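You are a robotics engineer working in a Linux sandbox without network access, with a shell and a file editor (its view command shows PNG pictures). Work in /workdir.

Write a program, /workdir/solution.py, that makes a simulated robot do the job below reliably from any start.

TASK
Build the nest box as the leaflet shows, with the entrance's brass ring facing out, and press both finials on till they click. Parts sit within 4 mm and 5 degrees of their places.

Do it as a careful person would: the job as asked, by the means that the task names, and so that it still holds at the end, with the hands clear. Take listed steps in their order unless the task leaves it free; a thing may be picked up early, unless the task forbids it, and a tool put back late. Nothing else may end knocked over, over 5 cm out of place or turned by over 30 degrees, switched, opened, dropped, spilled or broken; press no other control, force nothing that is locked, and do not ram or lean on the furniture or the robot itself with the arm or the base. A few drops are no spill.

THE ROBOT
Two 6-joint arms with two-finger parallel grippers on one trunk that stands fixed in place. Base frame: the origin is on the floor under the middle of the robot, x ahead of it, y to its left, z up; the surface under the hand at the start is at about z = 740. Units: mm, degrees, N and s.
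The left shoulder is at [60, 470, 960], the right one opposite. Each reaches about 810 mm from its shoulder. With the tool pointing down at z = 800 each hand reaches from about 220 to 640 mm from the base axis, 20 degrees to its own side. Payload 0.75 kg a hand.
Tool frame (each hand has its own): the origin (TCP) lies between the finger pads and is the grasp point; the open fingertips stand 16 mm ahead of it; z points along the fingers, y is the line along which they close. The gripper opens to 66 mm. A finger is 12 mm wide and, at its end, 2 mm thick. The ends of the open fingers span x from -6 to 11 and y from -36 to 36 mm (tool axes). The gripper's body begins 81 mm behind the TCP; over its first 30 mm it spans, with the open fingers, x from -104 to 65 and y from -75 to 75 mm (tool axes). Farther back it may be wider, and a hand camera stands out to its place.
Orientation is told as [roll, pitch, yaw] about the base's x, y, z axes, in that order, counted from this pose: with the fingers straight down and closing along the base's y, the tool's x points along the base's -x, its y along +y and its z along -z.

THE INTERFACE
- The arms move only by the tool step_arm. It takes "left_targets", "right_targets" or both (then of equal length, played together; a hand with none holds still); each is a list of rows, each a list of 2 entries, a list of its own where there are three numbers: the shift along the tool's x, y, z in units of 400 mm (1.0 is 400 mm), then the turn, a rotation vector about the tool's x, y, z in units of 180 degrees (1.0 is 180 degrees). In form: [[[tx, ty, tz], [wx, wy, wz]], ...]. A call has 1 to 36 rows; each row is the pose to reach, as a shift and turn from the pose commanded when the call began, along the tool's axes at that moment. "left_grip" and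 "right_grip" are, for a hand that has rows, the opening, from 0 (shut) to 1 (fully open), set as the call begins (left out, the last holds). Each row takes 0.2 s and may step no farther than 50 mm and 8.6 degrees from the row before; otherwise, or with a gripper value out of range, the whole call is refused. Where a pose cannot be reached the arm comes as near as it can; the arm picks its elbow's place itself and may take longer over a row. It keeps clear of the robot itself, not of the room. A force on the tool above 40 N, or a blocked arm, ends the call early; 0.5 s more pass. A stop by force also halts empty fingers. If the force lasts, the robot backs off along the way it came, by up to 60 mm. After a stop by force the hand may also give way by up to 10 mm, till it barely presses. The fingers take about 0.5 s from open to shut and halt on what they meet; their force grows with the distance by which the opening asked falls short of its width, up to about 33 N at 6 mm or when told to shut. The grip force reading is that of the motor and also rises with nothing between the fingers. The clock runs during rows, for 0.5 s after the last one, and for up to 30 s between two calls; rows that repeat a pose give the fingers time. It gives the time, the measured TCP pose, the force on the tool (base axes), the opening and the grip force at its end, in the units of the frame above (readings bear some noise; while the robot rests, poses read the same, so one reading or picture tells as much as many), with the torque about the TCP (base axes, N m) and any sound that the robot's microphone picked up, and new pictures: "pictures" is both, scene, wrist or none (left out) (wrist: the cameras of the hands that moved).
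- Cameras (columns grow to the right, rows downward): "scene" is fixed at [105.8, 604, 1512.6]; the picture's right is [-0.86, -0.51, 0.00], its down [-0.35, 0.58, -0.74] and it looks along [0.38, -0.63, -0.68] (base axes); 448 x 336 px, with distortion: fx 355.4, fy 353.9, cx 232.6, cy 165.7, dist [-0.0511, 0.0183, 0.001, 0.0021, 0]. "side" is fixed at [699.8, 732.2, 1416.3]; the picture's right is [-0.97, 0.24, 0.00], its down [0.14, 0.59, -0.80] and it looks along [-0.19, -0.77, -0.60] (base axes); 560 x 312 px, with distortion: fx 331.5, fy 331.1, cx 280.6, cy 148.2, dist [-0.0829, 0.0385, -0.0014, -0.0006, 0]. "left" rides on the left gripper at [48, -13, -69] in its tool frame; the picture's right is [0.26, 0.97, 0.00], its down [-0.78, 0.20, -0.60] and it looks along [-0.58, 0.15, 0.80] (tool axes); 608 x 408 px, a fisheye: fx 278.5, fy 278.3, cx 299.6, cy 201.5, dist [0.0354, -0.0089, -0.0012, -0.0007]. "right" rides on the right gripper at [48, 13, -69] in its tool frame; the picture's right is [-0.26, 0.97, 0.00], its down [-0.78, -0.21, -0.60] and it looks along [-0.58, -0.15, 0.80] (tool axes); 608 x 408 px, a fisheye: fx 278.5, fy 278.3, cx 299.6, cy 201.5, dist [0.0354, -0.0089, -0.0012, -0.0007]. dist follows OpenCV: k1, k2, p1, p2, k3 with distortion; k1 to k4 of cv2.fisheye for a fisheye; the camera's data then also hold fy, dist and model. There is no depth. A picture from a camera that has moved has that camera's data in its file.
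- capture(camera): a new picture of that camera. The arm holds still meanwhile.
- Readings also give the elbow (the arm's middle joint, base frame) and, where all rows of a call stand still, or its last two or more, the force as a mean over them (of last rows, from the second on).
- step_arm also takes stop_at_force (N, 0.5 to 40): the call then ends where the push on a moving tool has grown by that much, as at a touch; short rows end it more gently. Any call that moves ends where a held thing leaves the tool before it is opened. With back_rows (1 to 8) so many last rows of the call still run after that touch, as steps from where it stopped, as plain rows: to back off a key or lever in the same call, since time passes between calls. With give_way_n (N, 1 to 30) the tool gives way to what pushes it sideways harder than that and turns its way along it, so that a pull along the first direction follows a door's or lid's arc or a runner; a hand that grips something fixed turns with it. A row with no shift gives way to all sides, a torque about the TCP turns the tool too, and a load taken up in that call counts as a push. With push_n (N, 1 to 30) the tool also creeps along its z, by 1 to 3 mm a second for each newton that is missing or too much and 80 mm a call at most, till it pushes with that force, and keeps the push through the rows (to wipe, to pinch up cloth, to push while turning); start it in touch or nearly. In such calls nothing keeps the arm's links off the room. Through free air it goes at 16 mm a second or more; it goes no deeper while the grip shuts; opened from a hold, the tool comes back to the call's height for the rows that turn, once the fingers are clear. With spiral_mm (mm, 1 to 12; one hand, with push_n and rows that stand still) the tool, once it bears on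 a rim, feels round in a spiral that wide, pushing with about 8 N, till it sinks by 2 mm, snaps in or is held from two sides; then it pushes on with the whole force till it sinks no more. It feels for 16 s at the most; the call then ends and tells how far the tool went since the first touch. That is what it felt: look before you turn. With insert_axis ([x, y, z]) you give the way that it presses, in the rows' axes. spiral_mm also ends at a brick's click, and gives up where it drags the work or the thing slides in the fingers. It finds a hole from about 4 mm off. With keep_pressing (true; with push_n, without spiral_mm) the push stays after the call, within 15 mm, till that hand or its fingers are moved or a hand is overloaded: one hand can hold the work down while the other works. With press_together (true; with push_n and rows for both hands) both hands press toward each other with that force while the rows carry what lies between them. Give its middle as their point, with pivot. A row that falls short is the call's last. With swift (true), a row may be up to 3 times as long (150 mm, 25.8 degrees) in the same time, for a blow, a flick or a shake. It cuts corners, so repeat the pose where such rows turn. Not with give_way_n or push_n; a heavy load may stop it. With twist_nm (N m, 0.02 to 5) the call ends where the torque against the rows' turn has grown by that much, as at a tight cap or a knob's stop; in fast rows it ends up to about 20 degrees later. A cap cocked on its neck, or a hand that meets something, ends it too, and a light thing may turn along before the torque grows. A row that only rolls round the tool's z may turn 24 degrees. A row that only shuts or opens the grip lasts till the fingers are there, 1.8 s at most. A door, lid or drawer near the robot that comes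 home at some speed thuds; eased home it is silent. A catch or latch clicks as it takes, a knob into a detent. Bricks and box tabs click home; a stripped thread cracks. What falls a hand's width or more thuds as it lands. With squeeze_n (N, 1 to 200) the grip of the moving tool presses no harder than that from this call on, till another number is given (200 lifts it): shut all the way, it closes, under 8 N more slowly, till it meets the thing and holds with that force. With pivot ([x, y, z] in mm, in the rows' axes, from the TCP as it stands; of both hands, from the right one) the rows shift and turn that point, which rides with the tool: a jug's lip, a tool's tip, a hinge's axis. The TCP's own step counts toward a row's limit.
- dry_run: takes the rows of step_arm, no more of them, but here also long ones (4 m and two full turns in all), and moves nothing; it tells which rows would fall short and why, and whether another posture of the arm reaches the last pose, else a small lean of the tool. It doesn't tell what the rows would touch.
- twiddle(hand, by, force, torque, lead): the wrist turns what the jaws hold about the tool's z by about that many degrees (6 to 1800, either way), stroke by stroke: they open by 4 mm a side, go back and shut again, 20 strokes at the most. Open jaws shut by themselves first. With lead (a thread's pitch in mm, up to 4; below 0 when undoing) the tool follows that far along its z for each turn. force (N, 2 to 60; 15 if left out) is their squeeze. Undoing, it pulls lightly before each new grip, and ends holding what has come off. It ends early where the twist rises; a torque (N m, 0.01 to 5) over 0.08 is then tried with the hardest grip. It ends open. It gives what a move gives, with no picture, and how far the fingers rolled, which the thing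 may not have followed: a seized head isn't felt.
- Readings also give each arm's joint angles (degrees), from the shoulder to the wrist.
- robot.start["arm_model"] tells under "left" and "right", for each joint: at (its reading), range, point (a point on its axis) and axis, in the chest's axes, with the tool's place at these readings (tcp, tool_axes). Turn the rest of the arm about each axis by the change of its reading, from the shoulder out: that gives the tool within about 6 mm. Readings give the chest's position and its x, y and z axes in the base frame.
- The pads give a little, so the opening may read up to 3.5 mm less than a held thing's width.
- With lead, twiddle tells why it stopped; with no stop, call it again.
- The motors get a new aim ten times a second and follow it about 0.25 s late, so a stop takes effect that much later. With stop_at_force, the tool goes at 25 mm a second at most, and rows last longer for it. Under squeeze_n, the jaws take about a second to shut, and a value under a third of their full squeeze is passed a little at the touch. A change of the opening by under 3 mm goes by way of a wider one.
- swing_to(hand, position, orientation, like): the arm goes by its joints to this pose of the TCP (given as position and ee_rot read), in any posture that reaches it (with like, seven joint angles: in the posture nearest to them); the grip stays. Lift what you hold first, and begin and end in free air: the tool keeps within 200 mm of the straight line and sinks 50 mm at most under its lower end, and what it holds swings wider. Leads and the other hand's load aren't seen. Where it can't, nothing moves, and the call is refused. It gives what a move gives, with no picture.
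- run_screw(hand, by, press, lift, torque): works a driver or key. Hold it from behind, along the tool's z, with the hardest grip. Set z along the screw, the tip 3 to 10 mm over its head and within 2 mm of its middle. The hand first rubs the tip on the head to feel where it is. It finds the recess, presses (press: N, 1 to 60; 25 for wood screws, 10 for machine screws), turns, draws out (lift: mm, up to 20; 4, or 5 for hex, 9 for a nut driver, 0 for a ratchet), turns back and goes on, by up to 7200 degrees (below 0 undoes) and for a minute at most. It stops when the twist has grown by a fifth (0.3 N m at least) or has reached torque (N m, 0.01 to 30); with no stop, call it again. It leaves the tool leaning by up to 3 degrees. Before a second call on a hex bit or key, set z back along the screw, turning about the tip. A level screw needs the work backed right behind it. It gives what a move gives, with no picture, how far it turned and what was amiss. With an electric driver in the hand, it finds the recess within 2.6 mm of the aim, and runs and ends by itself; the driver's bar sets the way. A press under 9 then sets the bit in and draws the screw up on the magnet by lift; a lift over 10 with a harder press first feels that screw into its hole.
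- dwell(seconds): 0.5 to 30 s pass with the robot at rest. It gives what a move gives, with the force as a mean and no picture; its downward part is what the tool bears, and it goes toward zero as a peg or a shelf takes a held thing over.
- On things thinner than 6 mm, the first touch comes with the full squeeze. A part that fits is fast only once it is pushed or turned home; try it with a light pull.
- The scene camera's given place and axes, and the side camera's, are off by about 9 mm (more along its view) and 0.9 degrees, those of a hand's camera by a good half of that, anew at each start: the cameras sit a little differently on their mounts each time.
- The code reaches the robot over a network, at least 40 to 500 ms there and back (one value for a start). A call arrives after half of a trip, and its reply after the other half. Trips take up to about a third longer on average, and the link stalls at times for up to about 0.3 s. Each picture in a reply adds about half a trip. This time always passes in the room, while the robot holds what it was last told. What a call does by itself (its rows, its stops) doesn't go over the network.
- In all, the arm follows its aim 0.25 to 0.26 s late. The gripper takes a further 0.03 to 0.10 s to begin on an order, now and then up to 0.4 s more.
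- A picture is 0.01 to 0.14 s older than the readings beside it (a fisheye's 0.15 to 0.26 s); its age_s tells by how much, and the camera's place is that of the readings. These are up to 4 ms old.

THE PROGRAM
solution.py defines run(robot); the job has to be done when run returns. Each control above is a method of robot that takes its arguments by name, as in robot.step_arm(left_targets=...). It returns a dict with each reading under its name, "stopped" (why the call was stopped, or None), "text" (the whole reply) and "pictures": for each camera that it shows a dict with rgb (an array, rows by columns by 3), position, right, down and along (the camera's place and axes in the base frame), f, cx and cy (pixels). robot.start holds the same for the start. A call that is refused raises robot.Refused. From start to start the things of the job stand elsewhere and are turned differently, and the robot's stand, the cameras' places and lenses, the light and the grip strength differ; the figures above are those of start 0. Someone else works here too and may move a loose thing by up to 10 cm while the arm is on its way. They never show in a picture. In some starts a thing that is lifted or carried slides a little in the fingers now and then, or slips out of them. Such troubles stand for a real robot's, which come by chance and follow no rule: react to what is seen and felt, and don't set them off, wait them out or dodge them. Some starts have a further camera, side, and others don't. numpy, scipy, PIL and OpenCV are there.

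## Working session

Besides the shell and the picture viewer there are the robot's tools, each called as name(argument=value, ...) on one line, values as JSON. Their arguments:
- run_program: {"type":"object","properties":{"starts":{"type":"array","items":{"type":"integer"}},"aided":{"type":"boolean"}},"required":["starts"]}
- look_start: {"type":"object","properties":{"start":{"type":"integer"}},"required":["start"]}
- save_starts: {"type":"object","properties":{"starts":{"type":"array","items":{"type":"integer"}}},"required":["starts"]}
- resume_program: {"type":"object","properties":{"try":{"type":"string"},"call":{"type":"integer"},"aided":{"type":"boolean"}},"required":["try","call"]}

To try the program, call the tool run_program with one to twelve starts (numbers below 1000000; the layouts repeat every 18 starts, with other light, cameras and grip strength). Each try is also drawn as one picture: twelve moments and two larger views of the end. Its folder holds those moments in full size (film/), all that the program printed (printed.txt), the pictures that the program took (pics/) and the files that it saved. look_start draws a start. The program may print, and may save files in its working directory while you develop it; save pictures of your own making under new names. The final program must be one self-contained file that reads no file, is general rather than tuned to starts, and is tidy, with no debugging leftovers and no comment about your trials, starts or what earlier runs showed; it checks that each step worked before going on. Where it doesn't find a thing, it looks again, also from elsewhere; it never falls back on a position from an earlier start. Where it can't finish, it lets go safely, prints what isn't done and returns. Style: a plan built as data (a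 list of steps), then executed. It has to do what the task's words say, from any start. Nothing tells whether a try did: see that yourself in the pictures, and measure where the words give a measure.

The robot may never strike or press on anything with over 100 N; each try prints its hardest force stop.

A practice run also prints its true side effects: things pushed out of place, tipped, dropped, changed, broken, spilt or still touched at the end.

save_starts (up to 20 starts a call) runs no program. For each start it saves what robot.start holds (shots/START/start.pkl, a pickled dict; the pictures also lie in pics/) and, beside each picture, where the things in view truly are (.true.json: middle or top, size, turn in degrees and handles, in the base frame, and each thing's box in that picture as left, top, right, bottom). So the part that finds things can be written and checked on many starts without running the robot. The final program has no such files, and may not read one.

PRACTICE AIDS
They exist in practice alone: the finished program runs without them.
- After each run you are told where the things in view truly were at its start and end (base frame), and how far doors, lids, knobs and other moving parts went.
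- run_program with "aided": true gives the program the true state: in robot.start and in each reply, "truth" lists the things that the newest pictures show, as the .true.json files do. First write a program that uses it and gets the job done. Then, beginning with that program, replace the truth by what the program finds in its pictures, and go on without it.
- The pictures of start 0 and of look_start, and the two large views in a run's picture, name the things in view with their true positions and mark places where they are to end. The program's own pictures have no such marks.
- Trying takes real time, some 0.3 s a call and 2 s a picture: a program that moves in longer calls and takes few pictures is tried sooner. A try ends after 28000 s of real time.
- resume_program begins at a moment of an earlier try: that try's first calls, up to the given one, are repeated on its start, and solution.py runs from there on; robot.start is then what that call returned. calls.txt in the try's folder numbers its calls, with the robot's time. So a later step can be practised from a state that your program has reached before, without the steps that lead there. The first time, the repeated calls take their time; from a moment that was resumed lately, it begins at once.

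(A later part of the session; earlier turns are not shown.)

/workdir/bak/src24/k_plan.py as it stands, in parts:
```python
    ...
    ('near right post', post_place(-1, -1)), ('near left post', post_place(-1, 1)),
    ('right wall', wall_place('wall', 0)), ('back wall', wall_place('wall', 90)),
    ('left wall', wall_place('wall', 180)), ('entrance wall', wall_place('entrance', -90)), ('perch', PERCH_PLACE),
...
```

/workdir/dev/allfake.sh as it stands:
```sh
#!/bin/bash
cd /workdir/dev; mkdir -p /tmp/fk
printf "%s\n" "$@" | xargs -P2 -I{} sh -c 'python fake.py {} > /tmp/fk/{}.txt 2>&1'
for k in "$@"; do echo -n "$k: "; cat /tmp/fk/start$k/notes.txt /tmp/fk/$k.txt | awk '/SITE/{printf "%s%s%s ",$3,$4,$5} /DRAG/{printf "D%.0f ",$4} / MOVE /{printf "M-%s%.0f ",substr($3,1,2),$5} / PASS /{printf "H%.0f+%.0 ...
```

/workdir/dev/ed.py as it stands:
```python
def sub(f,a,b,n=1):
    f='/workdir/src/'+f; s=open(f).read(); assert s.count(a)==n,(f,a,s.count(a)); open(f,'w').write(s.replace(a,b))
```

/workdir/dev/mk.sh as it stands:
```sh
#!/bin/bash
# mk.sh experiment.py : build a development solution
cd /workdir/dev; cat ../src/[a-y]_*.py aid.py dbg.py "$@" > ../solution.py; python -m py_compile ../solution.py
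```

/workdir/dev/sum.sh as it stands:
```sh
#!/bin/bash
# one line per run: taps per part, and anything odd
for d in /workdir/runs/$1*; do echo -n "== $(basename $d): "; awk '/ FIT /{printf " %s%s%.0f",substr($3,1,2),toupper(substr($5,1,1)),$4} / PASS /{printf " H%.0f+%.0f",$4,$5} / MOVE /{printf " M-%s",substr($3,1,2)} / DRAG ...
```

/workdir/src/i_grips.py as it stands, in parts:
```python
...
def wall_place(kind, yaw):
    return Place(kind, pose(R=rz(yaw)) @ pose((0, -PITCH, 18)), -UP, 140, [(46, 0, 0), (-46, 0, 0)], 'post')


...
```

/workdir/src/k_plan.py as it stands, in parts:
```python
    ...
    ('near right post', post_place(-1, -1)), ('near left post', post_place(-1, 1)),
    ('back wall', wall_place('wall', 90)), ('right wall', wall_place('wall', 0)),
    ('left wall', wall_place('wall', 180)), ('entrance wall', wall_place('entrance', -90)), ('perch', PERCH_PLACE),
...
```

```bash
cd /workdir/dev; python - <<'E'
from ed import sub
sub('k_plan.py',"('back wall', wall_place('wall', 90)), ('right wall', wall_place('wall', 0)),","('right wall', wall_place('wall', 0)), ('back wall', wall_place('wall', 90)),")
E
./mk.sh; ./allfake.sh 0 8 17 13 | sed 's/<[0-9]* TROUBLE a finial was not heard to click>//g'; cat drop.py
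```

```text
0: [375.35.] M-pe0 D1 pL2 pL0 pL1 pL2 wL7 wL5 wL0 eL0 pR1 gR2 M-ga4 gR1 rR0 H1+3 H4+4 fR2  fR1  t 993 cpu 15 pics 128
8: [375.50.] M-pe0 M-fi0 M-fi0 D4 pL1 pL0 pL0 pL2 wL6 wL4 wL0 eL0 pR3 M-ga2 gR2 M-ga5 gR1 rR1 H1+3 H4+4 fL1  fR1  t 1144 cpu 30 pics 140
17: [375.35.] M-pe0 D0 pL2 pL0 pL1 pL2 wL7 wL5 wL0 eL0 pR1 gR6 M-ga5 gR1 rR0 H1+3 H4+4 fR2  t 932 cpu 14 pics 119
13: [365.30.] M-ga0 M-pe0 M-fi0 D0 pL2 pL0 pL0 pL0 wL6 wL3 wL0 eL0 pL0 gR1 gR1 rR0 H1+3 H4+4 fL1  fR1  t 1075 cpu 23 pics 132
DROPPED=set()
_lift=Builder.lift
def lift(d,arm):
    _lift(d,arm); part=arm.held; w=d.world
    if part.kind not in DROP or part.kind in DROPPED or (part.kind!='post' and not any(b.home is not None for b in w.bodies)): return
    if not any('floor' in t['name'] and tuple(round(v) for v in t['centre'][:2]) in ((560,15),(485,88),(534,-32)) for t in d.robot.start['truth']): return
    small=part.kind in('finial','perch')
    rnd=np.random.default_rng(int(abs(d.robot.start['left_position'][0]*10))+len(DROPPED)); room=Room(w,arm)
    others=[footprint(b.shape,b.pose()) for b in w.bodies if b is not part]+[footprint(HOUSE,d.floor.pose())]
    for k in range(20000):
        T=pose((rnd.uniform(330,570),rnd.uniform(-450,500),0),rz(rnd.uniform(0,360))@rx(rnd.uniform(20,60) if small else rnd.uniform(55,80) if part.kind!='ridge' else rnd.uniform(0,60)))@pose(-part.shape.middle)
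        T[2,3]+=TABLE+(45 if small else 25)-apply(T,part.shape.corners)[:,2].min(); tool=T@inv(part.local)
        if arm.strain(tool)>8: continue
        o=footprint(part.shape,T)
        if not on_table(w,o,50) or min(apart(o,x) for x in others)<55-k/800 or room.gap_at(arm.solve(tool),OPEN)<18: continue
        DROPPED.add(part.kind); note('TROUBLE-DROP',part.kind,apply(T,part.shape.middle)); d.reach(arm,[tool]); held=arm.held; arm.held=None; d.grip(arm,OPEN); d.glide(arm,shifted(arm.tool(),UP*50)); arm.held=held; d.grip(arm,0)
    note('TROUBLE-NODROP',part.kind)
Builder.lift=lift
DROP=('post','finial')
```

```bash
cd /workdir/dev; ./mk.sh; cat aid.py; rm -rf ../bak/src24; cp -r ../src ../bak/src24; df -h /workdir | tail -1
```

```text
def truth_scene(things):
    out=[];posts=[];walls=[];roofs=[]
    for t in things:
        n=t['name'];c=np.array(t['centre'],float);y=t['yaw']
        if 'floor' in n: out.append(['floor',pose(c-[0,0,9],rz(y))])
        elif 'post' in n: out.append(['post',pose(c-[0,0,68],rz(y))]);posts.append(c)
        elif 'wall' in n: out.append(['entrance' if 'entr' in n else 'wall',pose(c-[0,0,69],rz(y))]);walls.append(c)
        elif 'gable' in n: out.append(['gable',pose([c[0],c[1],740],rz(y))])
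        elif 'roof' in n: out.append(['roof',pose(c-[0,0,55])]);roofs.append(c)
        elif 'ridge' in n: out.append(['ridge',pose([c[0],c[1],740],rz(y))])
        elif 'finial' in n: out.append(['finial',pose([c[0],c[1],740])])
        elif 'perch' in n: out.append(['perch',pose([c[0],c[1],746.6],rz(y+90))@pose([9,0,0])])
    if len(posts)==4: out.append(['post rack',pose([*np.mean(posts,0)[:2],740])])
    if len(walls)==4: out.append(['wall rack',pose([*np.mean(walls,0)[:2],740])])
    if len(roofs)==2: out.append(['roof rack',pose([*np.mean(roofs,0)[:2],740])])
    return out
def seed(world,things):
    for k,T in truth_scene(things):
        d=np.array([.7,.7,.3,.5,.5,1]) if k in('post','wall','entrance','roof','perch') else ON_TABLE*.7
        world.add(k,T,d)
def overlay(world,arm,shot,z=1.5,text=''):
    im=cv2.resize(shot.rgb,None,fx=z,fy=z,interpolation=cv2.INTER_CUBIC)
    for b,t in world.traces(arm,shot,[0,1]+world.bodies,0.016).items():
        col=(0,255,255) if not isinstance(b,Body) else (0,255,0) if b.fit>=.5 else (255,0,255)
        for u,v in t.pixels: cv2.circle(im,(int((u+.5)*z*4-2),int((v+.5)*z*4-2)),3,col,-1,cv2.LINE_AA,2)
    cv2.putText(im,text,(4,16),0,.5,(255,255,0),1)
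    return im
/dev/vda        252G  6.4G   75G   8% /
```

run_program(starts=[95,107,96,104,99,130,120,121,122,123,124,125], aided=true)

```text
start 95: the program ran to its end; ended at 1166 s after 574 calls; force stops 0; side effects: none; picture: runs/026_start95/film.png
truly, at the start (base frame, mm): mortised floor board middle [517.0, 137.0, 749.0], turned -7.0 degrees; grooved post middle [377.0, 265.0, 828.0], turned -90.0 degrees; grooved post middle [443.0, 265.0, 828.0], turned 90.0 degrees; grooved post middle [508.0, 265.0, 828.0], turned 0.0 degrees; grooved post middle [572.0, 265.0, 828.0], turned -90.0 degrees; entrance wall middle [460.0, 355.0, 817.0], turned 0.0 degrees; plain wall middle [460.0, 405.0, 817.0], turned 0.0 degrees; plain wall middle [460.0, 455.0, 817.0], turned 0.0 degrees; plain wall middle [460.0, 505.0, 817.0], turned 0.0 degrees; walnut perch middle [342.0, 142.0, 746.0], turned -121.0 degrees; pine gable middle [483.0, -72.0, 791.0], turned -68.0 degrees; pine gable middle [590.0, -114.0, 791.0], turned -92.0 degrees; teal roof board middle [490.0, -235.0, 803.0], turned -3.0 degrees; teal roof board middle [490.0, -285.0, 803.0], turned -3.0 degrees; white ridge bar middle [401.0, -89.0, 751.0], turned -94.0 degrees; red finial middle [287.0, -64.0, 756.0], turned -150.0 degrees
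truly, at the end (base frame, mm): mortised floor board middle [373.0, 49.0, 749.0], turned -6.0 degrees; grooved post middle [423.0, -12.0, 826.0], turned 84.0 degrees; grooved post middle [311.0, -1.0, 826.0], turned -6.0 degrees; grooved post middle [434.0, 100.0, 826.0], turned 174.0 degrees; grooved post middle [322.0, 110.0, 826.0], turned -96.0 degrees; entrance wall middle [317.0, 55.0, 827.0], turned -96.0 degrees; plain wall middle [378.0, 105.0, 827.0], turned -6.0 degrees; plain wall middle [429.0, 44.0, 827.0], turned 84.0 degrees; plain wall middle [367.0, -7.0, 827.0], turned 174.0 degrees; walnut perch middle [303.0, 57.0, 817.0], turned -94.0 degrees; pine gable middle [428.0, 44.0, 950.0], turned -96.0 degrees; pine gable middle [317.0, 55.0, 949.0], turned 84.0 degrees; teal roof board middle [378.0, 107.0, 933.0], turned 84.0 degrees; teal roof board middle [366.0, -8.0, 933.0], turned 84.0 degrees; white ridge bar middle [372.0, 49.0, 980.0], turned -6.0 degrees; red finial middle [428.0, 44.0, 1008.0], turned 100.0 degrees
The nest box is built, and both finials have clicked.
real 2011 cpu 87

start 107: the program ran to its end; ended at 1095 s after 501 calls; force stops 0; side effects: none; picture: runs/026_start107/film.png
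truly, at the start (base frame, mm): mortised floor board middle [489.0, 0.0, 749.0], turned 180.0 degrees; grooved post middle [427.0, 165.0, 828.0], turned -90.0 degrees; grooved post middle [493.0, 165.0, 828.0], turned 90.0 degrees; grooved post middle [558.0, 165.0, 828.0], turned 0.0 degrees; grooved post middle [622.0, 165.0, 828.0], turned -90.0 degrees; entrance wall middle [510.0, 255.0, 817.0], turned 0.0 degrees; plain wall middle [510.0, 305.0, 817.0], turned 0.0 degrees; plain wall middle [510.0, 355.0, 817.0], turned 0.0 degrees; plain wall middle [510.0, 405.0, 817.0], turned 0.0 degrees; walnut perch middle [367.0, -20.0, 746.0], turned -94.0 degrees; pine gable middle [547.0, -221.0, 791.0], turned -69.0 degrees; pine gable middle [633.0, -212.0, 791.0], turned -95.0 degrees; teal roof board middle [540.0, -335.0, 803.0], turned -3.0 degrees; teal roof board middle [540.0, -385.0, 803.0], turned -3.0 degrees; white ridge bar middle [448.0, -187.0, 751.0], turned -84.0 degrees; red finial middle [328.0, -153.0, 756.0], turned 143.0 degrees
truly, at the end (base frame, mm): mortised floor board middle [387.0, 35.0, 749.0], turned 174.0 degrees; grooved post middle [449.0, 85.0, 826.0], turned 174.0 degrees; grooved post middle [437.0, -26.0, 826.0], turned 84.0 degrees; grooved post middle [326.0, -15.0, 826.0], turned -6.0 degrees; grooved post middle [337.0, 97.0, 826.0], turned -96.0 degrees; entrance wall middle [332.0, 41.0, 827.0], turned -96.0 degrees; plain wall middle [381.0, -21.0, 828.0], turned -6.0 degrees; plain wall middle [443.0, 30.0, 827.0], turned -96.0 degrees; plain wall middle [393.0, 91.0, 827.0], turned -6.0 degrees; walnut perch middle [318.0, 43.0, 817.0], turned -95.0 degrees; pine gable middle [443.0, 30.0, 950.0], turned 84.0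 degrees; pine gable middle [332.0, 41.0, 950.0], turned -96.0 degrees; teal roof board middle [393.0, 93.0, 933.0], turned 84.0 degrees; teal roof board middle [382.0, -22.0, 933.0], turned 84.0 degrees; white ridge bar middle [388.0, 35.0, 980.0], turned -6.0 degrees; red finial middle [332.0, 41.0, 1008.0], turned 56.0 degrees
The nest box is built, and both finials have clicked.
real 1879 cpu 88

start 96: the program ran to its end; ended at 1122 s after 525 calls; force stops 0; side effects: none; picture: runs/026_start96/film.png
truly, at the start (base frame, mm): mortised floor board middle [485.0, 88.0, 749.0], turned 101.0 degrees; grooved post middle [377.0, 215.0, 828.0], turned -90.0 degrees; grooved post middle [443.0, 215.0, 828.0], turned 90.0 degrees; grooved post middle [508.0, 215.0, 828.0], turned 0.0 degrees; grooved post middle [572.0, 215.0, 828.0], turned -90.0 degrees; entrance wall middle [460.0, 305.0, 817.0], turned 0.0 degrees; plain wall middle [460.0, 355.0, 817.0], turned 0.0 degrees; plain wall middle [460.0, 405.0, 817.0], turned 0.0 degrees; plain wall middle [460.0, 455.0, 817.0], turned 0.0 degrees; walnut perch middle [286.0, 72.0, 746.0], turned -72.0 degrees; pine gable middle [494.0, -159.0, 791.0], turned -102.0 degrees; pine gable middle [553.0, -139.0, 791.0], turned -86.0 degrees; teal roof board middle [490.0, -285.0, 803.0], turned -3.0 degrees; teal roof board middle [490.0, -335.0, 803.0], turned -3.0 degrees; white ridge bar middle [403.0, -124.0, 751.0], turned 72.0 degrees; red finial middle [557.0, -37.0, 756.0], turned -89.0 degrees
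truly, at the end (base frame, mm): mortised floor board middle [368.0, 48.0, 749.0], turned 86.0 degrees; grooved post middle [420.0, -12.0, 826.0], turned 86.0 degrees; grooved post middle [428.0, 100.0, 826.0], turned 176.0 degrees; grooved post middle [308.0, -4.0, 826.0], turned -4.0 degrees; grooved post middle [316.0, 108.0, 826.0], turned -94.0 degrees; entrance wall middle [312.0, 52.0, 827.0], turned -94.0 degrees; plain wall middle [372.0, 104.0, 827.0], turned 176.0 degrees; plain wall middle [424.0, 44.0, 827.0], turned 86.0 degrees; plain wall middle [364.0, -8.0, 827.0], turned 176.0 degrees; walnut perch middle [299.0, 53.0, 817.0], turned -93.0 degrees; pine gable middle [312.0, 52.0, 950.0], turned -94.0 degrees; pine gable middle [424.0, 44.0, 949.0], turned -94.0 degrees; teal roof board middle [372.0, 106.0, 933.0], turned 85.0 degrees; teal roof board middle [364.0, -10.0, 933.0], turned 85.0 degrees; white ridge bar middle [368.0, 48.0, 980.0], turned 175.0 degrees; red finial middle [312.0, 52.0, 1008.0], turned -86.0 degrees
The nest box is built, and both finials have clicked.
real 1928 cpu 92

start 104: the program ran to its end; ended at 1116 s after 517 calls; force stops 0; side effects: none; picture: runs/026_start104/film.png
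truly, at the start (base frame, mm): mortised floor board middle [553.0, 80.0, 749.0], turned -3.0 degrees; grooved post middle [377.0, 215.0, 828.0], turned -90.0 degrees; grooved post middle [443.0, 215.0, 828.0], turned 90.0 degrees; grooved post middle [508.0, 215.0, 828.0], turned 0.0 degrees; grooved post middle [572.0, 215.0, 828.0], turned -90.0 degrees; entrance wall middle [460.0, 305.0, 817.0], turned 0.0 degrees; plain wall middle [460.0, 355.0, 817.0], turned 0.0 degrees; plain wall middle [460.0, 405.0, 817.0], turned 0.0 degrees; plain wall middle [460.0, 455.0, 817.0], turned 0.0 degrees; walnut perch middle [358.0, -61.0, 746.0], turned -83.0 degrees; pine gable middle [519.0, -173.0, 791.0], turned -95.0 degrees; pine gable middle [660.0, -109.0, 791.0], turned -127.0 degrees; teal roof board middle [490.0, -285.0, 803.0], turned -3.0 degrees; teal roof board middle [490.0, -335.0, 803.0], turned -3.0 degrees; white ridge bar middle [423.0, -129.0, 751.0], turned 91.0 degrees; red finial middle [285.0, 108.0, 756.0], turned 80.0 degrees
truly, at the end (base frame, mm): mortised floor board middle [376.0, 47.0, 749.0], turned -6.0 degrees; grooved post middle [426.0, -15.0, 826.0], turned 84.0 degrees; grooved post middle [438.0, 97.0, 826.0], turned 174.0 degrees; grooved post middle [314.0, -3.0, 826.0], turned -6.0 degrees; grooved post middle [326.0, 109.0, 826.0], turned -96.0 degrees; entrance wall middle [320.0, 54.0, 827.0], turned -96.0 degrees; plain wall middle [382.0, 103.0, 827.0], turned -6.0 degrees; plain wall middle [432.0, 42.0, 827.0], turned 84.0 degrees; plain wall middle [370.0, -9.0, 827.0], turned 174.0 degrees; walnut perch middle [307.0, 55.0, 817.0], turned -95.0 degrees; pine gable middle [320.0, 53.0, 950.0], turned -96.0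 degrees; pine gable middle [432.0, 41.0, 949.0], turned -96.0 degrees; teal roof board middle [370.0, -10.0, 933.0], turned 84.0 degrees; teal roof board middle [382.0, 105.0, 933.0], turned 84.0 degrees; white ridge bar middle [376.0, 47.0, 980.0], turned 174.0 degrees; red finial middle [432.0, 41.0, 1008.0], turned -92.0 degrees
The nest box is built, and both finials have clicked.
real 1896 cpu 80

start 99: the program ran to its end; ended at 1121 s after 513 calls; force stops 0; side effects: none; picture: runs/026_start99/film.png
truly, at the start (base frame, mm): mortised floor board middle [534.0, -32.0, 749.0], turned 105.0 degrees; grooved post middle [427.0, 115.0, 828.0], turned -90.0 degrees; grooved post middle [492.0, 115.0, 828.0], turned 90.0 degrees; grooved post middle [557.0, 115.0, 828.0], turned 0.0 degrees; grooved post middle [622.0, 115.0, 828.0], turned -90.0 degrees; entrance wall middle [510.0, 205.0, 817.0], turned 0.0 degrees; plain wall middle [510.0, 255.0, 817.0], turned 0.0 degrees; plain wall middle [510.0, 305.0, 817.0], turned 0.0 degrees; plain wall middle [510.0, 355.0, 817.0], turned 0.0 degrees; walnut perch middle [393.0, 17.0, 746.0], turned -70.0 degrees; pine gable middle [543.0, -232.0, 791.0], turned -107.0 degrees; pine gable middle [644.0, -247.0, 791.0], turned -106.0 degrees; teal roof board middle [540.0, -385.0, 803.0], turned -3.0 degrees; teal roof board middle [540.0, -435.0, 803.0], turned -3.0 degrees; white ridge bar middle [438.0, -243.0, 751.0], turned -96.0 degrees; red finial middle [352.0, -211.0, 756.0], turned 58.0 degrees
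truly, at the end (base frame, mm): mortised floor board middle [386.0, -13.0, 749.0], turned 85.0 degrees; grooved post middle [438.0, -74.0, 826.0], turned 85.0 degrees; grooved post middle [447.0, 38.0, 826.0], turned 175.0 degrees; grooved post middle [326.0, -65.0, 826.0], turned -5.0 degrees; grooved post middle [335.0, 47.0, 826.0], turned -95.0 degrees; entrance wall middle [331.0, -9.0, 827.0], turned -95.0 degrees; plain wall middle [382.0, -70.0, 827.0], turned 175.0 degrees; plain wall middle [442.0, -18.0, 827.0], turned -95.0 degrees; plain wall middle [391.0, 43.0, 827.0], turned -5.0 degrees; walnut perch middle [317.0, -8.0, 817.0], turned -93.0 degrees; pine gable middle [442.0, -18.0, 950.0], turned -95.0 degrees; pine gable middle [330.0, -9.0, 950.0], turned -95.0 degrees; teal roof board middle [381.0, -71.0, 933.0], turned 85.0 degrees; teal roof board middle [391.0, 44.0, 933.0], turned 85.0 degrees; white ridge bar middle [386.0, -13.0, 980.0], turned 175.0 degrees; red finial middle [442.0, -18.0, 1008.0], turned -36.0 degrees
The nest box is built, and both finials have clicked.
real 1877 cpu 84

start 130: the program ran to its end; ended at 1300 s after 541 calls; force stops 0; side effects: none; picture: runs/026_start130/film.png
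truly, at the start (base frame, mm): mortised floor board middle [539.0, 56.0, 749.0], turned -173.0 degrees; grooved post middle [477.0, 215.0, 828.0], turned -90.0 degrees; grooved post middle [542.0, 215.0, 828.0], turned 90.0 degrees; grooved post middle [607.0, 215.0, 828.0], turned 0.0 degrees; grooved post middle [672.0, 215.0, 828.0], turned -90.0 degrees; entrance wall middle [560.0, 305.0, 817.0], turned 0.0 degrees; plain wall middle [560.0, 355.0, 817.0], turned 0.0 degrees; plain wall middle [560.0, 405.0, 817.0], turned 0.0 degrees; plain wall middle [560.0, 455.0, 817.0], turned 0.0 degrees; walnut perch middle [398.0, 78.0, 746.0], turned -92.0 degrees; pine gable middle [564.0, -161.0, 791.0], turned -90.0 degrees; pine gable middle [633.0, -164.0, 791.0], turned -96.0 degrees; teal roof board middle [590.0, -285.0, 803.0], turned -3.0 degrees; teal roof board middle [590.0, -335.0, 803.0], turned -3.0 degrees; white ridge bar middle [728.0, -435.0, 751.0], turned 13.0 degrees; red finial middle [462.0, -113.0, 756.0], turned -47.0 degrees
truly, at the end (base frame, mm): mortised floor board middle [434.0, 75.0, 749.0], turned 177.0 degrees; grooved post middle [493.0, 128.0, 826.0], turned 177.0 degrees; grooved post middle [487.0, 16.0, 826.0], turned 87.0 degrees; grooved post middle [375.0, 22.0, 826.0], turned -3.0 degrees; grooved post middle [381.0, 134.0, 826.0], turned -93.0 degrees; entrance wall middle [378.0, 79.0, 827.0], turned -93.0 degrees; plain wall middle [431.0, 19.0, 827.0], turned -3.0 degrees; plain wall middle [490.0, 72.0, 827.0], turned -93.0 degrees; plain wall middle [437.0, 131.0, 827.0], turned -4.0 degrees; walnut perch middle [365.0, 79.0, 817.0], turned 86.0 degrees; pine gable middle [490.0, 72.0, 949.0], turned -93.0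 degrees; pine gable middle [378.0, 78.0, 950.0], turned 87.0 degrees; teal roof board middle [430.0, 17.0, 933.0], turned 87.0 degrees; teal roof board middle [438.0, 133.0, 933.0], turned 87.0 degrees; white ridge bar middle [434.0, 74.0, 980.0], turned 177.0 degrees; red finial middle [378.0, 78.0, 1008.0], turned -104.0 degrees
The nest box is built, and both finials have clicked.
real 2051 cpu 107

start 120: the program ran to its end; ended at 1497 s after 720 calls; force stops 9, the hardest at 40 N; side effects: nb roof2 is still touched; picture: runs/026_start120/film.png
truly, at the start (base frame, mm): mortised floor board middle [464.0, 25.0, 749.0], turned -91.0 degrees; grooved post middle [377.0, 215.0, 828.0], turned -90.0 degrees; grooved post middle [443.0, 215.0, 828.0], turned 90.0 degrees; grooved post middle [508.0, 215.0, 828.0], turned 0.0 degrees; grooved post middle [572.0, 215.0, 828.0], turned -90.0 degrees; entrance wall middle [460.0, 305.0, 817.0], turned 0.0 degrees; plain wall middle [460.0, 355.0, 817.0], turned 0.0 degrees; plain wall middle [460.0, 405.0, 817.0], turned 0.0 degrees; plain wall middle [460.0, 455.0, 817.0], turned 0.0 degrees; walnut perch middle [349.0, 159.0, 746.0], turned -88.0 degrees; pine gable middle [474.0, -156.0, 791.0], turned -87.0 degrees; pine gable middle [593.0, -117.0, 791.0], turned -90.0 degrees; teal roof board middle [490.0, -285.0, 803.0], turned -3.0 degrees; teal roof board middle [490.0, -335.0, 803.0], turned -3.0 degrees; white ridge bar middle [390.0, -165.0, 751.0], turned -90.0 degrees; red finial middle [281.0, -227.0, 756.0], turned -46.0 degrees
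truly, at the end (base frame, mm): mortised floor board middle [367.0, 13.0, 749.0], turned -59.0 degrees; grooved post middle [445.0, -6.0, 826.0], turned 121.0 degrees; grooved post middle [388.0, 91.0, 826.0], turned -149.0 degrees; grooved post middle [346.0, -65.0, 826.0], turned 31.0 degrees; grooved post middle [288.0, 31.0, 826.0], turned -59.0 degrees; entrance wall middle [316.0, -17.0, 828.0], turned -59.0 degrees; plain wall middle [338.0, 61.0, 827.0], turned -149.0 degrees; plain wall middle [417.0, 42.0, 828.0], turned 121.0 degrees; plain wall middle [396.0, -35.0, 827.0], turned -149.0 degrees; walnut perch middle [303.0, -25.0, 816.0], turned -57.0 degrees; pine gable middle [420.0, 44.0, 950.0], turned -60.0 degrees; pine gable middle [316.0, -18.0, 951.0], turned -67.0 degrees; teal roof board middle [343.0, 65.0, 934.0], turned 122.0 degrees; teal roof board middle [315.0, 331.0, 1036.0], turned 157.0 degrees; white ridge bar middle [391.0, -168.0, 751.0], turned -91.0 degrees; red finial middle [281.0, -227.0, 756.0], turned -46.0 degrees
Stopped: could not find the floor again
Not done: fit the right roof board; fit the ridge bar; fit the back finial; fit the front finial; take the hands clear
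real 3051 cpu 144

start 121: the program ran to its end; ended at 1201 s after 537 calls; force stops 0; side effects: none; picture: runs/026_start121/film.png
truly, at the start (base frame, mm): mortised floor board middle [506.0, -10.0, 749.0], turned 170.0 degrees; grooved post middle [327.0, 165.0, 828.0], turned -90.0 degrees; grooved post middle [393.0, 165.0, 828.0], turned 90.0 degrees; grooved post middle [458.0, 165.0, 828.0], turned 0.0 degrees; grooved post middle [522.0, 165.0, 828.0], turned -90.0 degrees; entrance wall middle [410.0, 255.0, 817.0], turned 0.0 degrees; plain wall middle [410.0, 305.0, 817.0], turned 0.0 degrees; plain wall middle [410.0, 355.0, 817.0], turned 0.0 degrees; plain wall middle [410.0, 405.0, 817.0], turned 0.0 degrees; walnut perch middle [359.0, 13.0, 746.0], turned -57.0 degrees; pine gable middle [374.0, -126.0, 791.0], turned -85.0 degrees; pine gable middle [476.0, -199.0, 791.0], turned -73.0 degrees; teal roof board middle [440.0, -335.0, 803.0], turned -3.0 degrees; teal roof board middle [440.0, -385.0, 803.0], turned -3.0 degrees; white ridge bar middle [272.0, -147.0, 751.0], turned -93.0 degrees; red finial middle [349.0, 85.0, 756.0], turned -32.0 degrees
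truly, at the end (base frame, mm): mortised floor board middle [377.0, 27.0, 749.0], turned 174.0 degrees; grooved post middle [427.0, -35.0, 826.0], turned 84.0 degrees; grooved post middle [439.0, 77.0, 826.0], turned 174.0 degrees; grooved post middle [316.0, -23.0, 826.0], turned -6.0 degrees; grooved post middle [328.0, 88.0, 826.0], turned -96.0 degrees; entrance wall middle [322.0, 33.0, 827.0], turned -96.0 degrees; plain wall middle [383.0, 82.0, 828.0], turned 174.0 degrees; plain wall middle [433.0, 21.0, 827.0], turned 84.0 degrees; plain wall middle [372.0, -29.0, 827.0], turned 173.0 degrees; walnut perch middle [308.0, 34.0, 817.0], turned -95.0 degrees; pine gable middle [322.0, 33.0, 950.0], turned -96.0 degrees; pine gable middle [433.0, 21.0, 950.0], turned 84.0 degrees; teal roof board middle [384.0, 84.0, 933.0], turned 84.0 degrees; teal roof board middle [371.0, -31.0, 933.0], turned 84.0 degrees; white ridge bar middle [378.0, 27.0, 980.0], turned -6.0 degrees; red finial middle [433.0, 21.0, 1008.0], turned 58.0 degrees
The nest box is built, and both finials have clicked.
real 2008 cpu 99

start 122: the program ran to its end; ended at 1167 s after 541 calls; force stops 0; side effects: none; picture: runs/026_start122/film.png
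truly, at the start (base frame, mm): mortised floor board middle [553.0, 80.0, 749.0], turned -3.0 degrees; grooved post middle [377.0, 215.0, 828.0], turned -90.0 degrees; grooved post middle [442.0, 215.0, 828.0], turned 90.0 degrees; grooved post middle [507.0, 215.0, 828.0], turned 0.0 degrees; grooved post middle [572.0, 215.0, 828.0], turned -90.0 degrees; entrance wall middle [460.0, 305.0, 817.0], turned 0.0 degrees; plain wall middle [460.0, 355.0, 817.0], turned 0.0 degrees; plain wall middle [460.0, 405.0, 817.0], turned 0.0 degrees; plain wall middle [460.0, 455.0, 817.0], turned 0.0 degrees; walnut perch middle [359.0, -61.0, 746.0], turned -82.0 degrees; pine gable middle [519.0, -173.0, 791.0], turned -95.0 degrees; pine gable middle [660.0, -109.0, 791.0], turned -127.0 degrees; teal roof board middle [490.0, -285.0, 803.0], turned -3.0 degrees; teal roof board middle [490.0, -335.0, 803.0], turned -3.0 degrees; white ridge bar middle [423.0, -129.0, 751.0], turned 91.0 degrees; red finial middle [285.0, 108.0, 756.0], turned 80.0 degrees
truly, at the end (base frame, mm): mortised floor board middle [379.0, 52.0, 749.0], turned -5.0 degrees; grooved post middle [429.0, -9.0, 826.0], turned 85.0 degrees; grooved post middle [440.0, 103.0, 826.0], turned 175.0 degrees; grooved post middle [318.0, 2.0, 826.0], turned -5.0 degrees; grooved post middle [328.0, 113.0, 826.0], turned -95.0 degrees; entrance wall middle [323.0, 58.0, 827.0], turned -95.0 degrees; plain wall middle [384.0, 108.0, 827.0], turned 175.0 degrees; plain wall middle [434.0, 47.0, 827.0], turned 85.0 degrees; plain wall middle [374.0, -4.0, 827.0], turned 175.0 degrees; walnut perch middle [310.0, 59.0, 817.0], turned -94.0 degrees; pine gable middle [323.0, 58.0, 949.0], turned 85.0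 degrees; pine gable middle [434.0, 47.0, 950.0], turned -95.0 degrees; teal roof board middle [373.0, -5.0, 933.0], turned 84.0 degrees; teal roof board middle [384.0, 110.0, 933.0], turned 84.0 degrees; white ridge bar middle [379.0, 52.0, 980.0], turned 175.0 degrees; red finial middle [434.0, 47.0, 1008.0], turned -87.0 degrees
The nest box is built, and both finials have clicked.
real 2022 cpu 97

start 123: the program ran to its end; ended at 1119 s after 524 calls; force stops 0; side effects: none; picture: runs/026_start123/film.png
truly, at the start (base frame, mm): mortised floor board middle [452.0, 37.0, 749.0], turned 178.0 degrees; grooved post middle [377.0, 215.0, 828.0], turned -90.0 degrees; grooved post middle [443.0, 215.0, 828.0], turned 90.0 degrees; grooved post middle [508.0, 215.0, 828.0], turned 0.0 degrees; grooved post middle [572.0, 215.0, 828.0], turned -90.0 degrees; entrance wall middle [460.0, 305.0, 817.0], turned 0.0 degrees; plain wall middle [460.0, 355.0, 817.0], turned 0.0 degrees; plain wall middle [460.0, 405.0, 817.0], turned 0.0 degrees; plain wall middle [460.0, 455.0, 817.0], turned 0.0 degrees; walnut perch middle [308.0, 53.0, 746.0], turned -101.0 degrees; pine gable middle [477.0, -158.0, 791.0], turned -84.0 degrees; pine gable middle [579.0, -58.0, 791.0], turned -86.0 degrees; teal roof board middle [490.0, -285.0, 803.0], turned -3.0 degrees; teal roof board middle [490.0, -335.0, 803.0], turned -3.0 degrees; white ridge bar middle [400.0, -158.0, 751.0], turned -76.0 degrees; red finial middle [294.0, -40.0, 756.0], turned -112.0 degrees
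truly, at the end (base frame, mm): mortised floor board middle [367.0, 53.0, 749.0], turned 177.0 degrees; grooved post middle [420.0, -7.0, 826.0], turned 87.0 degrees; grooved post middle [426.0, 105.0, 826.0], turned 177.0 degrees; grooved post middle [308.0, 0.0, 826.0], turned -3.0 degrees; grooved post middle [315.0, 112.0, 826.0], turned -93.0 degrees; entrance wall middle [312.0, 57.0, 827.0], turned -93.0 degrees; plain wall middle [371.0, 108.0, 827.0], turned 177.0 degrees; plain wall middle [423.0, 50.0, 827.0], turned 87.0 degrees; plain wall middle [364.0, -3.0, 827.0], turned 177.0 degrees; walnut perch middle [298.0, 57.0, 817.0], turned -92.0 degrees; pine gable middle [423.0, 50.0, 950.0], turned -93.0 degrees; pine gable middle [311.0, 56.0, 949.0], turned -93.0 degrees; teal roof board middle [363.0, -5.0, 933.0], turned 87.0 degrees; teal roof board middle [370.0, 111.0, 933.0], turned 86.0 degrees; white ridge bar middle [367.0, 53.0, 980.0], turned -3.0 degrees; red finial middle [311.0, 56.0, 1008.0], turned 126.0 degrees
The nest box is built, and both finials have clicked.
real 1877 cpu 92

start 124: the program ran to its end; ended at 1048 s after 488 calls; force stops 0; side effects: none; picture: runs/026_start124/film.png
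truly, at the start (base frame, mm): mortised floor board middle [523.0, -9.0, 749.0], turned -81.0 degrees; grooved post middle [327.0, 165.0, 828.0], turned -90.0 degrees; grooved post middle [393.0, 165.0, 828.0], turned 90.0 degrees; grooved post middle [458.0, 165.0, 828.0], turned 0.0 degrees; grooved post middle [522.0, 165.0, 828.0], turned -90.0 degrees; entrance wall middle [410.0, 255.0, 817.0], turned 0.0 degrees; plain wall middle [410.0, 305.0, 817.0], turned 0.0 degrees; plain wall middle [410.0, 355.0, 817.0], turned 0.0 degrees; plain wall middle [410.0, 405.0, 817.0], turned 0.0 degrees; walnut perch middle [281.0, -5.0, 746.0], turned -74.0 degrees; pine gable middle [431.0, -211.0, 791.0], turned -117.0 degrees; pine gable middle [521.0, -225.0, 791.0], turned -92.0 degrees; teal roof board middle [440.0, -335.0, 803.0], turned -3.0 degrees; teal roof board middle [440.0, -385.0, 803.0], turned -3.0 degrees; white ridge bar middle [305.0, -153.0, 751.0], turned -83.0 degrees; red finial middle [564.0, -265.0, 756.0], turned 85.0 degrees
truly, at the end (base frame, mm): mortised floor board middle [368.0, 28.0, 749.0], turned -95.0 degrees; grooved post middle [419.0, -32.0, 826.0], turned 85.0 degrees; grooved post middle [429.0, 79.0, 826.0], turned 175.0 degrees; grooved post middle [307.0, -22.0, 826.0], turned -5.0 degrees; grooved post middle [318.0, 90.0, 826.0], turned -95.0 degrees; entrance wall middle [313.0, 34.0, 827.0], turned -95.0 degrees; plain wall middle [374.0, 84.0, 827.0], turned 175.0 degrees; plain wall middle [424.0, 24.0, 827.0], turned 85.0 degrees; plain wall middle [363.0, -27.0, 828.0], turned 175.0 degrees; walnut perch middle [299.0, 35.0, 817.0], turned -94.0 degrees; pine gable middle [424.0, 23.0, 950.0], turned 85.0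 degrees; pine gable middle [312.0, 33.0, 950.0], turned -95.0 degrees; teal roof board middle [373.0, 86.0, 933.0], turned 85.0 degrees; teal roof board middle [363.0, -29.0, 933.0], turned 85.0 degrees; white ridge bar middle [369.0, 28.0, 980.0], turned -5.0 degrees; red finial middle [312.0, 33.0, 1008.0], turned 76.0 degrees
The nest box is built, and both finials have clicked.
real 1788 cpu 80

start 125: the program ran to its end; ended at 1149 s after 482 calls; force stops 0; side effects: none; picture: runs/026_start125/film.png
truly, at the start (base frame, mm): mortised floor board middle [489.0, 0.0, 749.0], turned 180.0 degrees; grooved post middle [427.0, 165.0, 828.0], turned -90.0 degrees; grooved post middle [493.0, 165.0, 828.0], turned 90.0 degrees; grooved post middle [558.0, 165.0, 828.0], turned 0.0 degrees; grooved post middle [622.0, 165.0, 828.0], turned -90.0 degrees; entrance wall middle [510.0, 255.0, 817.0], turned 0.0 degrees; plain wall middle [510.0, 305.0, 817.0], turned 0.0 degrees; plain wall middle [510.0, 355.0, 817.0], turned 0.0 degrees; plain wall middle [510.0, 405.0, 817.0], turned 0.0 degrees; walnut perch middle [367.0, -20.0, 746.0], turned -94.0 degrees; pine gable middle [547.0, -221.0, 791.0], turned -69.0 degrees; pine gable middle [633.0, -212.0, 791.0], turned -95.0 degrees; teal roof board middle [540.0, -335.0, 803.0], turned -3.0 degrees; teal roof board middle [540.0, -385.0, 803.0], turned -3.0 degrees; white ridge bar middle [448.0, -187.0, 751.0], turned -84.0 degrees; red finial middle [328.0, -153.0, 756.0], turned 143.0 degrees
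truly, at the end (base frame, mm): mortised floor board middle [382.0, 35.0, 749.0], turned 174.0 degrees; grooved post middle [444.0, 85.0, 826.0], turned 174.0 degrees; grooved post middle [432.0, -27.0, 826.0], turned 84.0 degrees; grooved post middle [320.0, -15.0, 826.0], turned -6.0 degrees; grooved post middle [332.0, 97.0, 826.0], turned -96.0 degrees; entrance wall middle [326.0, 41.0, 827.0], turned -96.0 degrees; plain wall middle [376.0, -21.0, 827.0], turned -6.0 degrees; plain wall middle [438.0, 29.0, 827.0], turned -96.0 degrees; plain wall middle [388.0, 91.0, 827.0], turned -6.0 degrees; walnut perch middle [312.0, 43.0, 817.0], turned -95.0 degrees; pine gable middle [437.0, 29.0, 950.0], turned 84.0 degrees; pine gable middle [326.0, 41.0, 950.0], turned -96.0 degrees; teal roof board middle [388.0, 93.0, 933.0], turned 84.0 degrees; teal roof board middle [375.0, -22.0, 933.0], turned 84.0 degrees; white ridge bar middle [382.0, 35.0, 980.0], turned -6.0 degrees; red finial middle [326.0, 41.0, 1008.0], turned 48.0 degrees
The nest box is built, and both finials have clicked.
real 1854 cpu 71
```

```bash
cd /workdir; dev/sum.sh 026 | cut -c1-900
```

```text
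== 026_start104:  M-ri M-fi M-pe D poL1 poL0. poL0 poL0 waL4 waL2 waL0 enL0 peR2. gaR5 gaR7 roR0 H1+3 H4+3 fiL1* fiR1* | call 517 t 1115.5
== 026_start107:  M-pe D poL2 poL0 poL1 poL2 waL8 waL7 waL0 enL0 peR1 gaR6 M-ga gaR1 roR0 H1+3? H4+4 fiR2* fiR1* | call 501 t 1094.4
== 026_start120:  M-fi M-pe D poL1 poL0 poL0. poL1 waL3 waL2 waL0 enL0. peL0 M-ga gaR2 M-ga gaR1 roR0 H1+3 <459   ! stopped in row 5 (left hand): the force on the tool passed its limit at 40 N (the >.?. <495   ! stopped in row 8 (left hand): the force on the tool passed its limit at 40 N (the >. <507   ! stopped in row 6 (left hand): the force on the tool passed its limit at 40 N (the >. <517   ! stopped in row 5 (left hand): the force on the tool passed its limit at 40 N (the >. <520 TROUBLE the roof would not go into its place> <530   ! stopped in row 7 (left hand): the force on the tool passed its limit at 40 N (the >.?.??? <606 TROUBLE the roof would not go into its place> <617   ! stopped in row 7 (left hand): the force on the tool passed its limit at 40 N (the >. <626   ! stopped in row 6 (left hand): the force on the tool passed its limit at 40 N (the >... <657   ! stopped in row 
== 026_start121:  M-ga M-fi M-pe D poL1 poL0 poL0. poL0 waL7 waL3 waL0 enL0 peL0 gaR2 gaR1 roR0. H1+2 H6+4 fiL1* fiR1* | call 537 t 1201.0
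== 026_start122:  M-ri M-fi M-pe D poL1 poL0 poL0 poL0 waL3 waL2 waL0.. enL0 peR2. gaR5 M-ga gaR1 roR1 H1+3 riL2 fiL1* fiR1* | call 541 t 1166.7
== 026_start123:  M-fi M-pe D poL1 poL0. poL0 poL1 waL4 waL2 waL0 enL0 peL0 M-ga gaR2 M-ga gaR1 roR1 H1+3 H4+4 fiR2 <473 TROUBLE things are not where they were> <478 reloc finial> fiR2* fiR1* | call 524 t 1118.8
== 026_start124:  M-ri M-pe D poL2 poL0 poL0 poL0 waL7 waL3 waL0 enL0 peR1 gaR5 gaR3 roR0 H1+3? riL2 fiR2* fiR1* | call 488 t 1048.4
== 026_start125:  M-pe D poL2 poL0 poL1 poL2 waL7 waL6 waL0 enL0 peR1 gaR6 M-ga gaR1 roR0 H1+3 H4+4 fiR2* fiR1* | call 482 t 1149.2
== 026_start130:  M-pe <26 TROUBLE things are not where they were> <32 reloc perch> M-pe D poL2 poL0 poL1 poL3. waL5 waL8 waL0 enL0 peR2.[310 0.95 0.91 -2.64] M-ga gaR5 M-ga gaR1 roR3 H1+3 H4+6 fiR9* fiR2* | call 541 t 1299.5
== 026_start95:  M-ri M-ga M-fi M-pe D poL1. poL0.. poL0 poL0 waL4 waL2 waL0 enL0[326 0.89 1.35 -2.13] peL0 gaR2. M-ga gaR1 roR1 H1+3? riL2 fiR2* fiR4* <568   ! None {'heard': 'pop'}> | call 574 t 1165.8
== 026_start96:  M-ri M-pe D poL1 poL0 poL0 poL1 waL4 waL2 waL0 enL0 peL0. gaR3. gaR1 roR1 H1+3 H7+4? fiR2* fiR3* | call 525 t 1122.1
== 026_start99:  M-fi M-pe D H4+8 poL1 poL2 poL3 H6+2 waL10[240 0.95 1.21 -2.39] waL1 enL1 peL1 gaR2 H7+5 roR0 H1+3 riR5 fiR2* fiR1* | call 513 t 1121.3
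```

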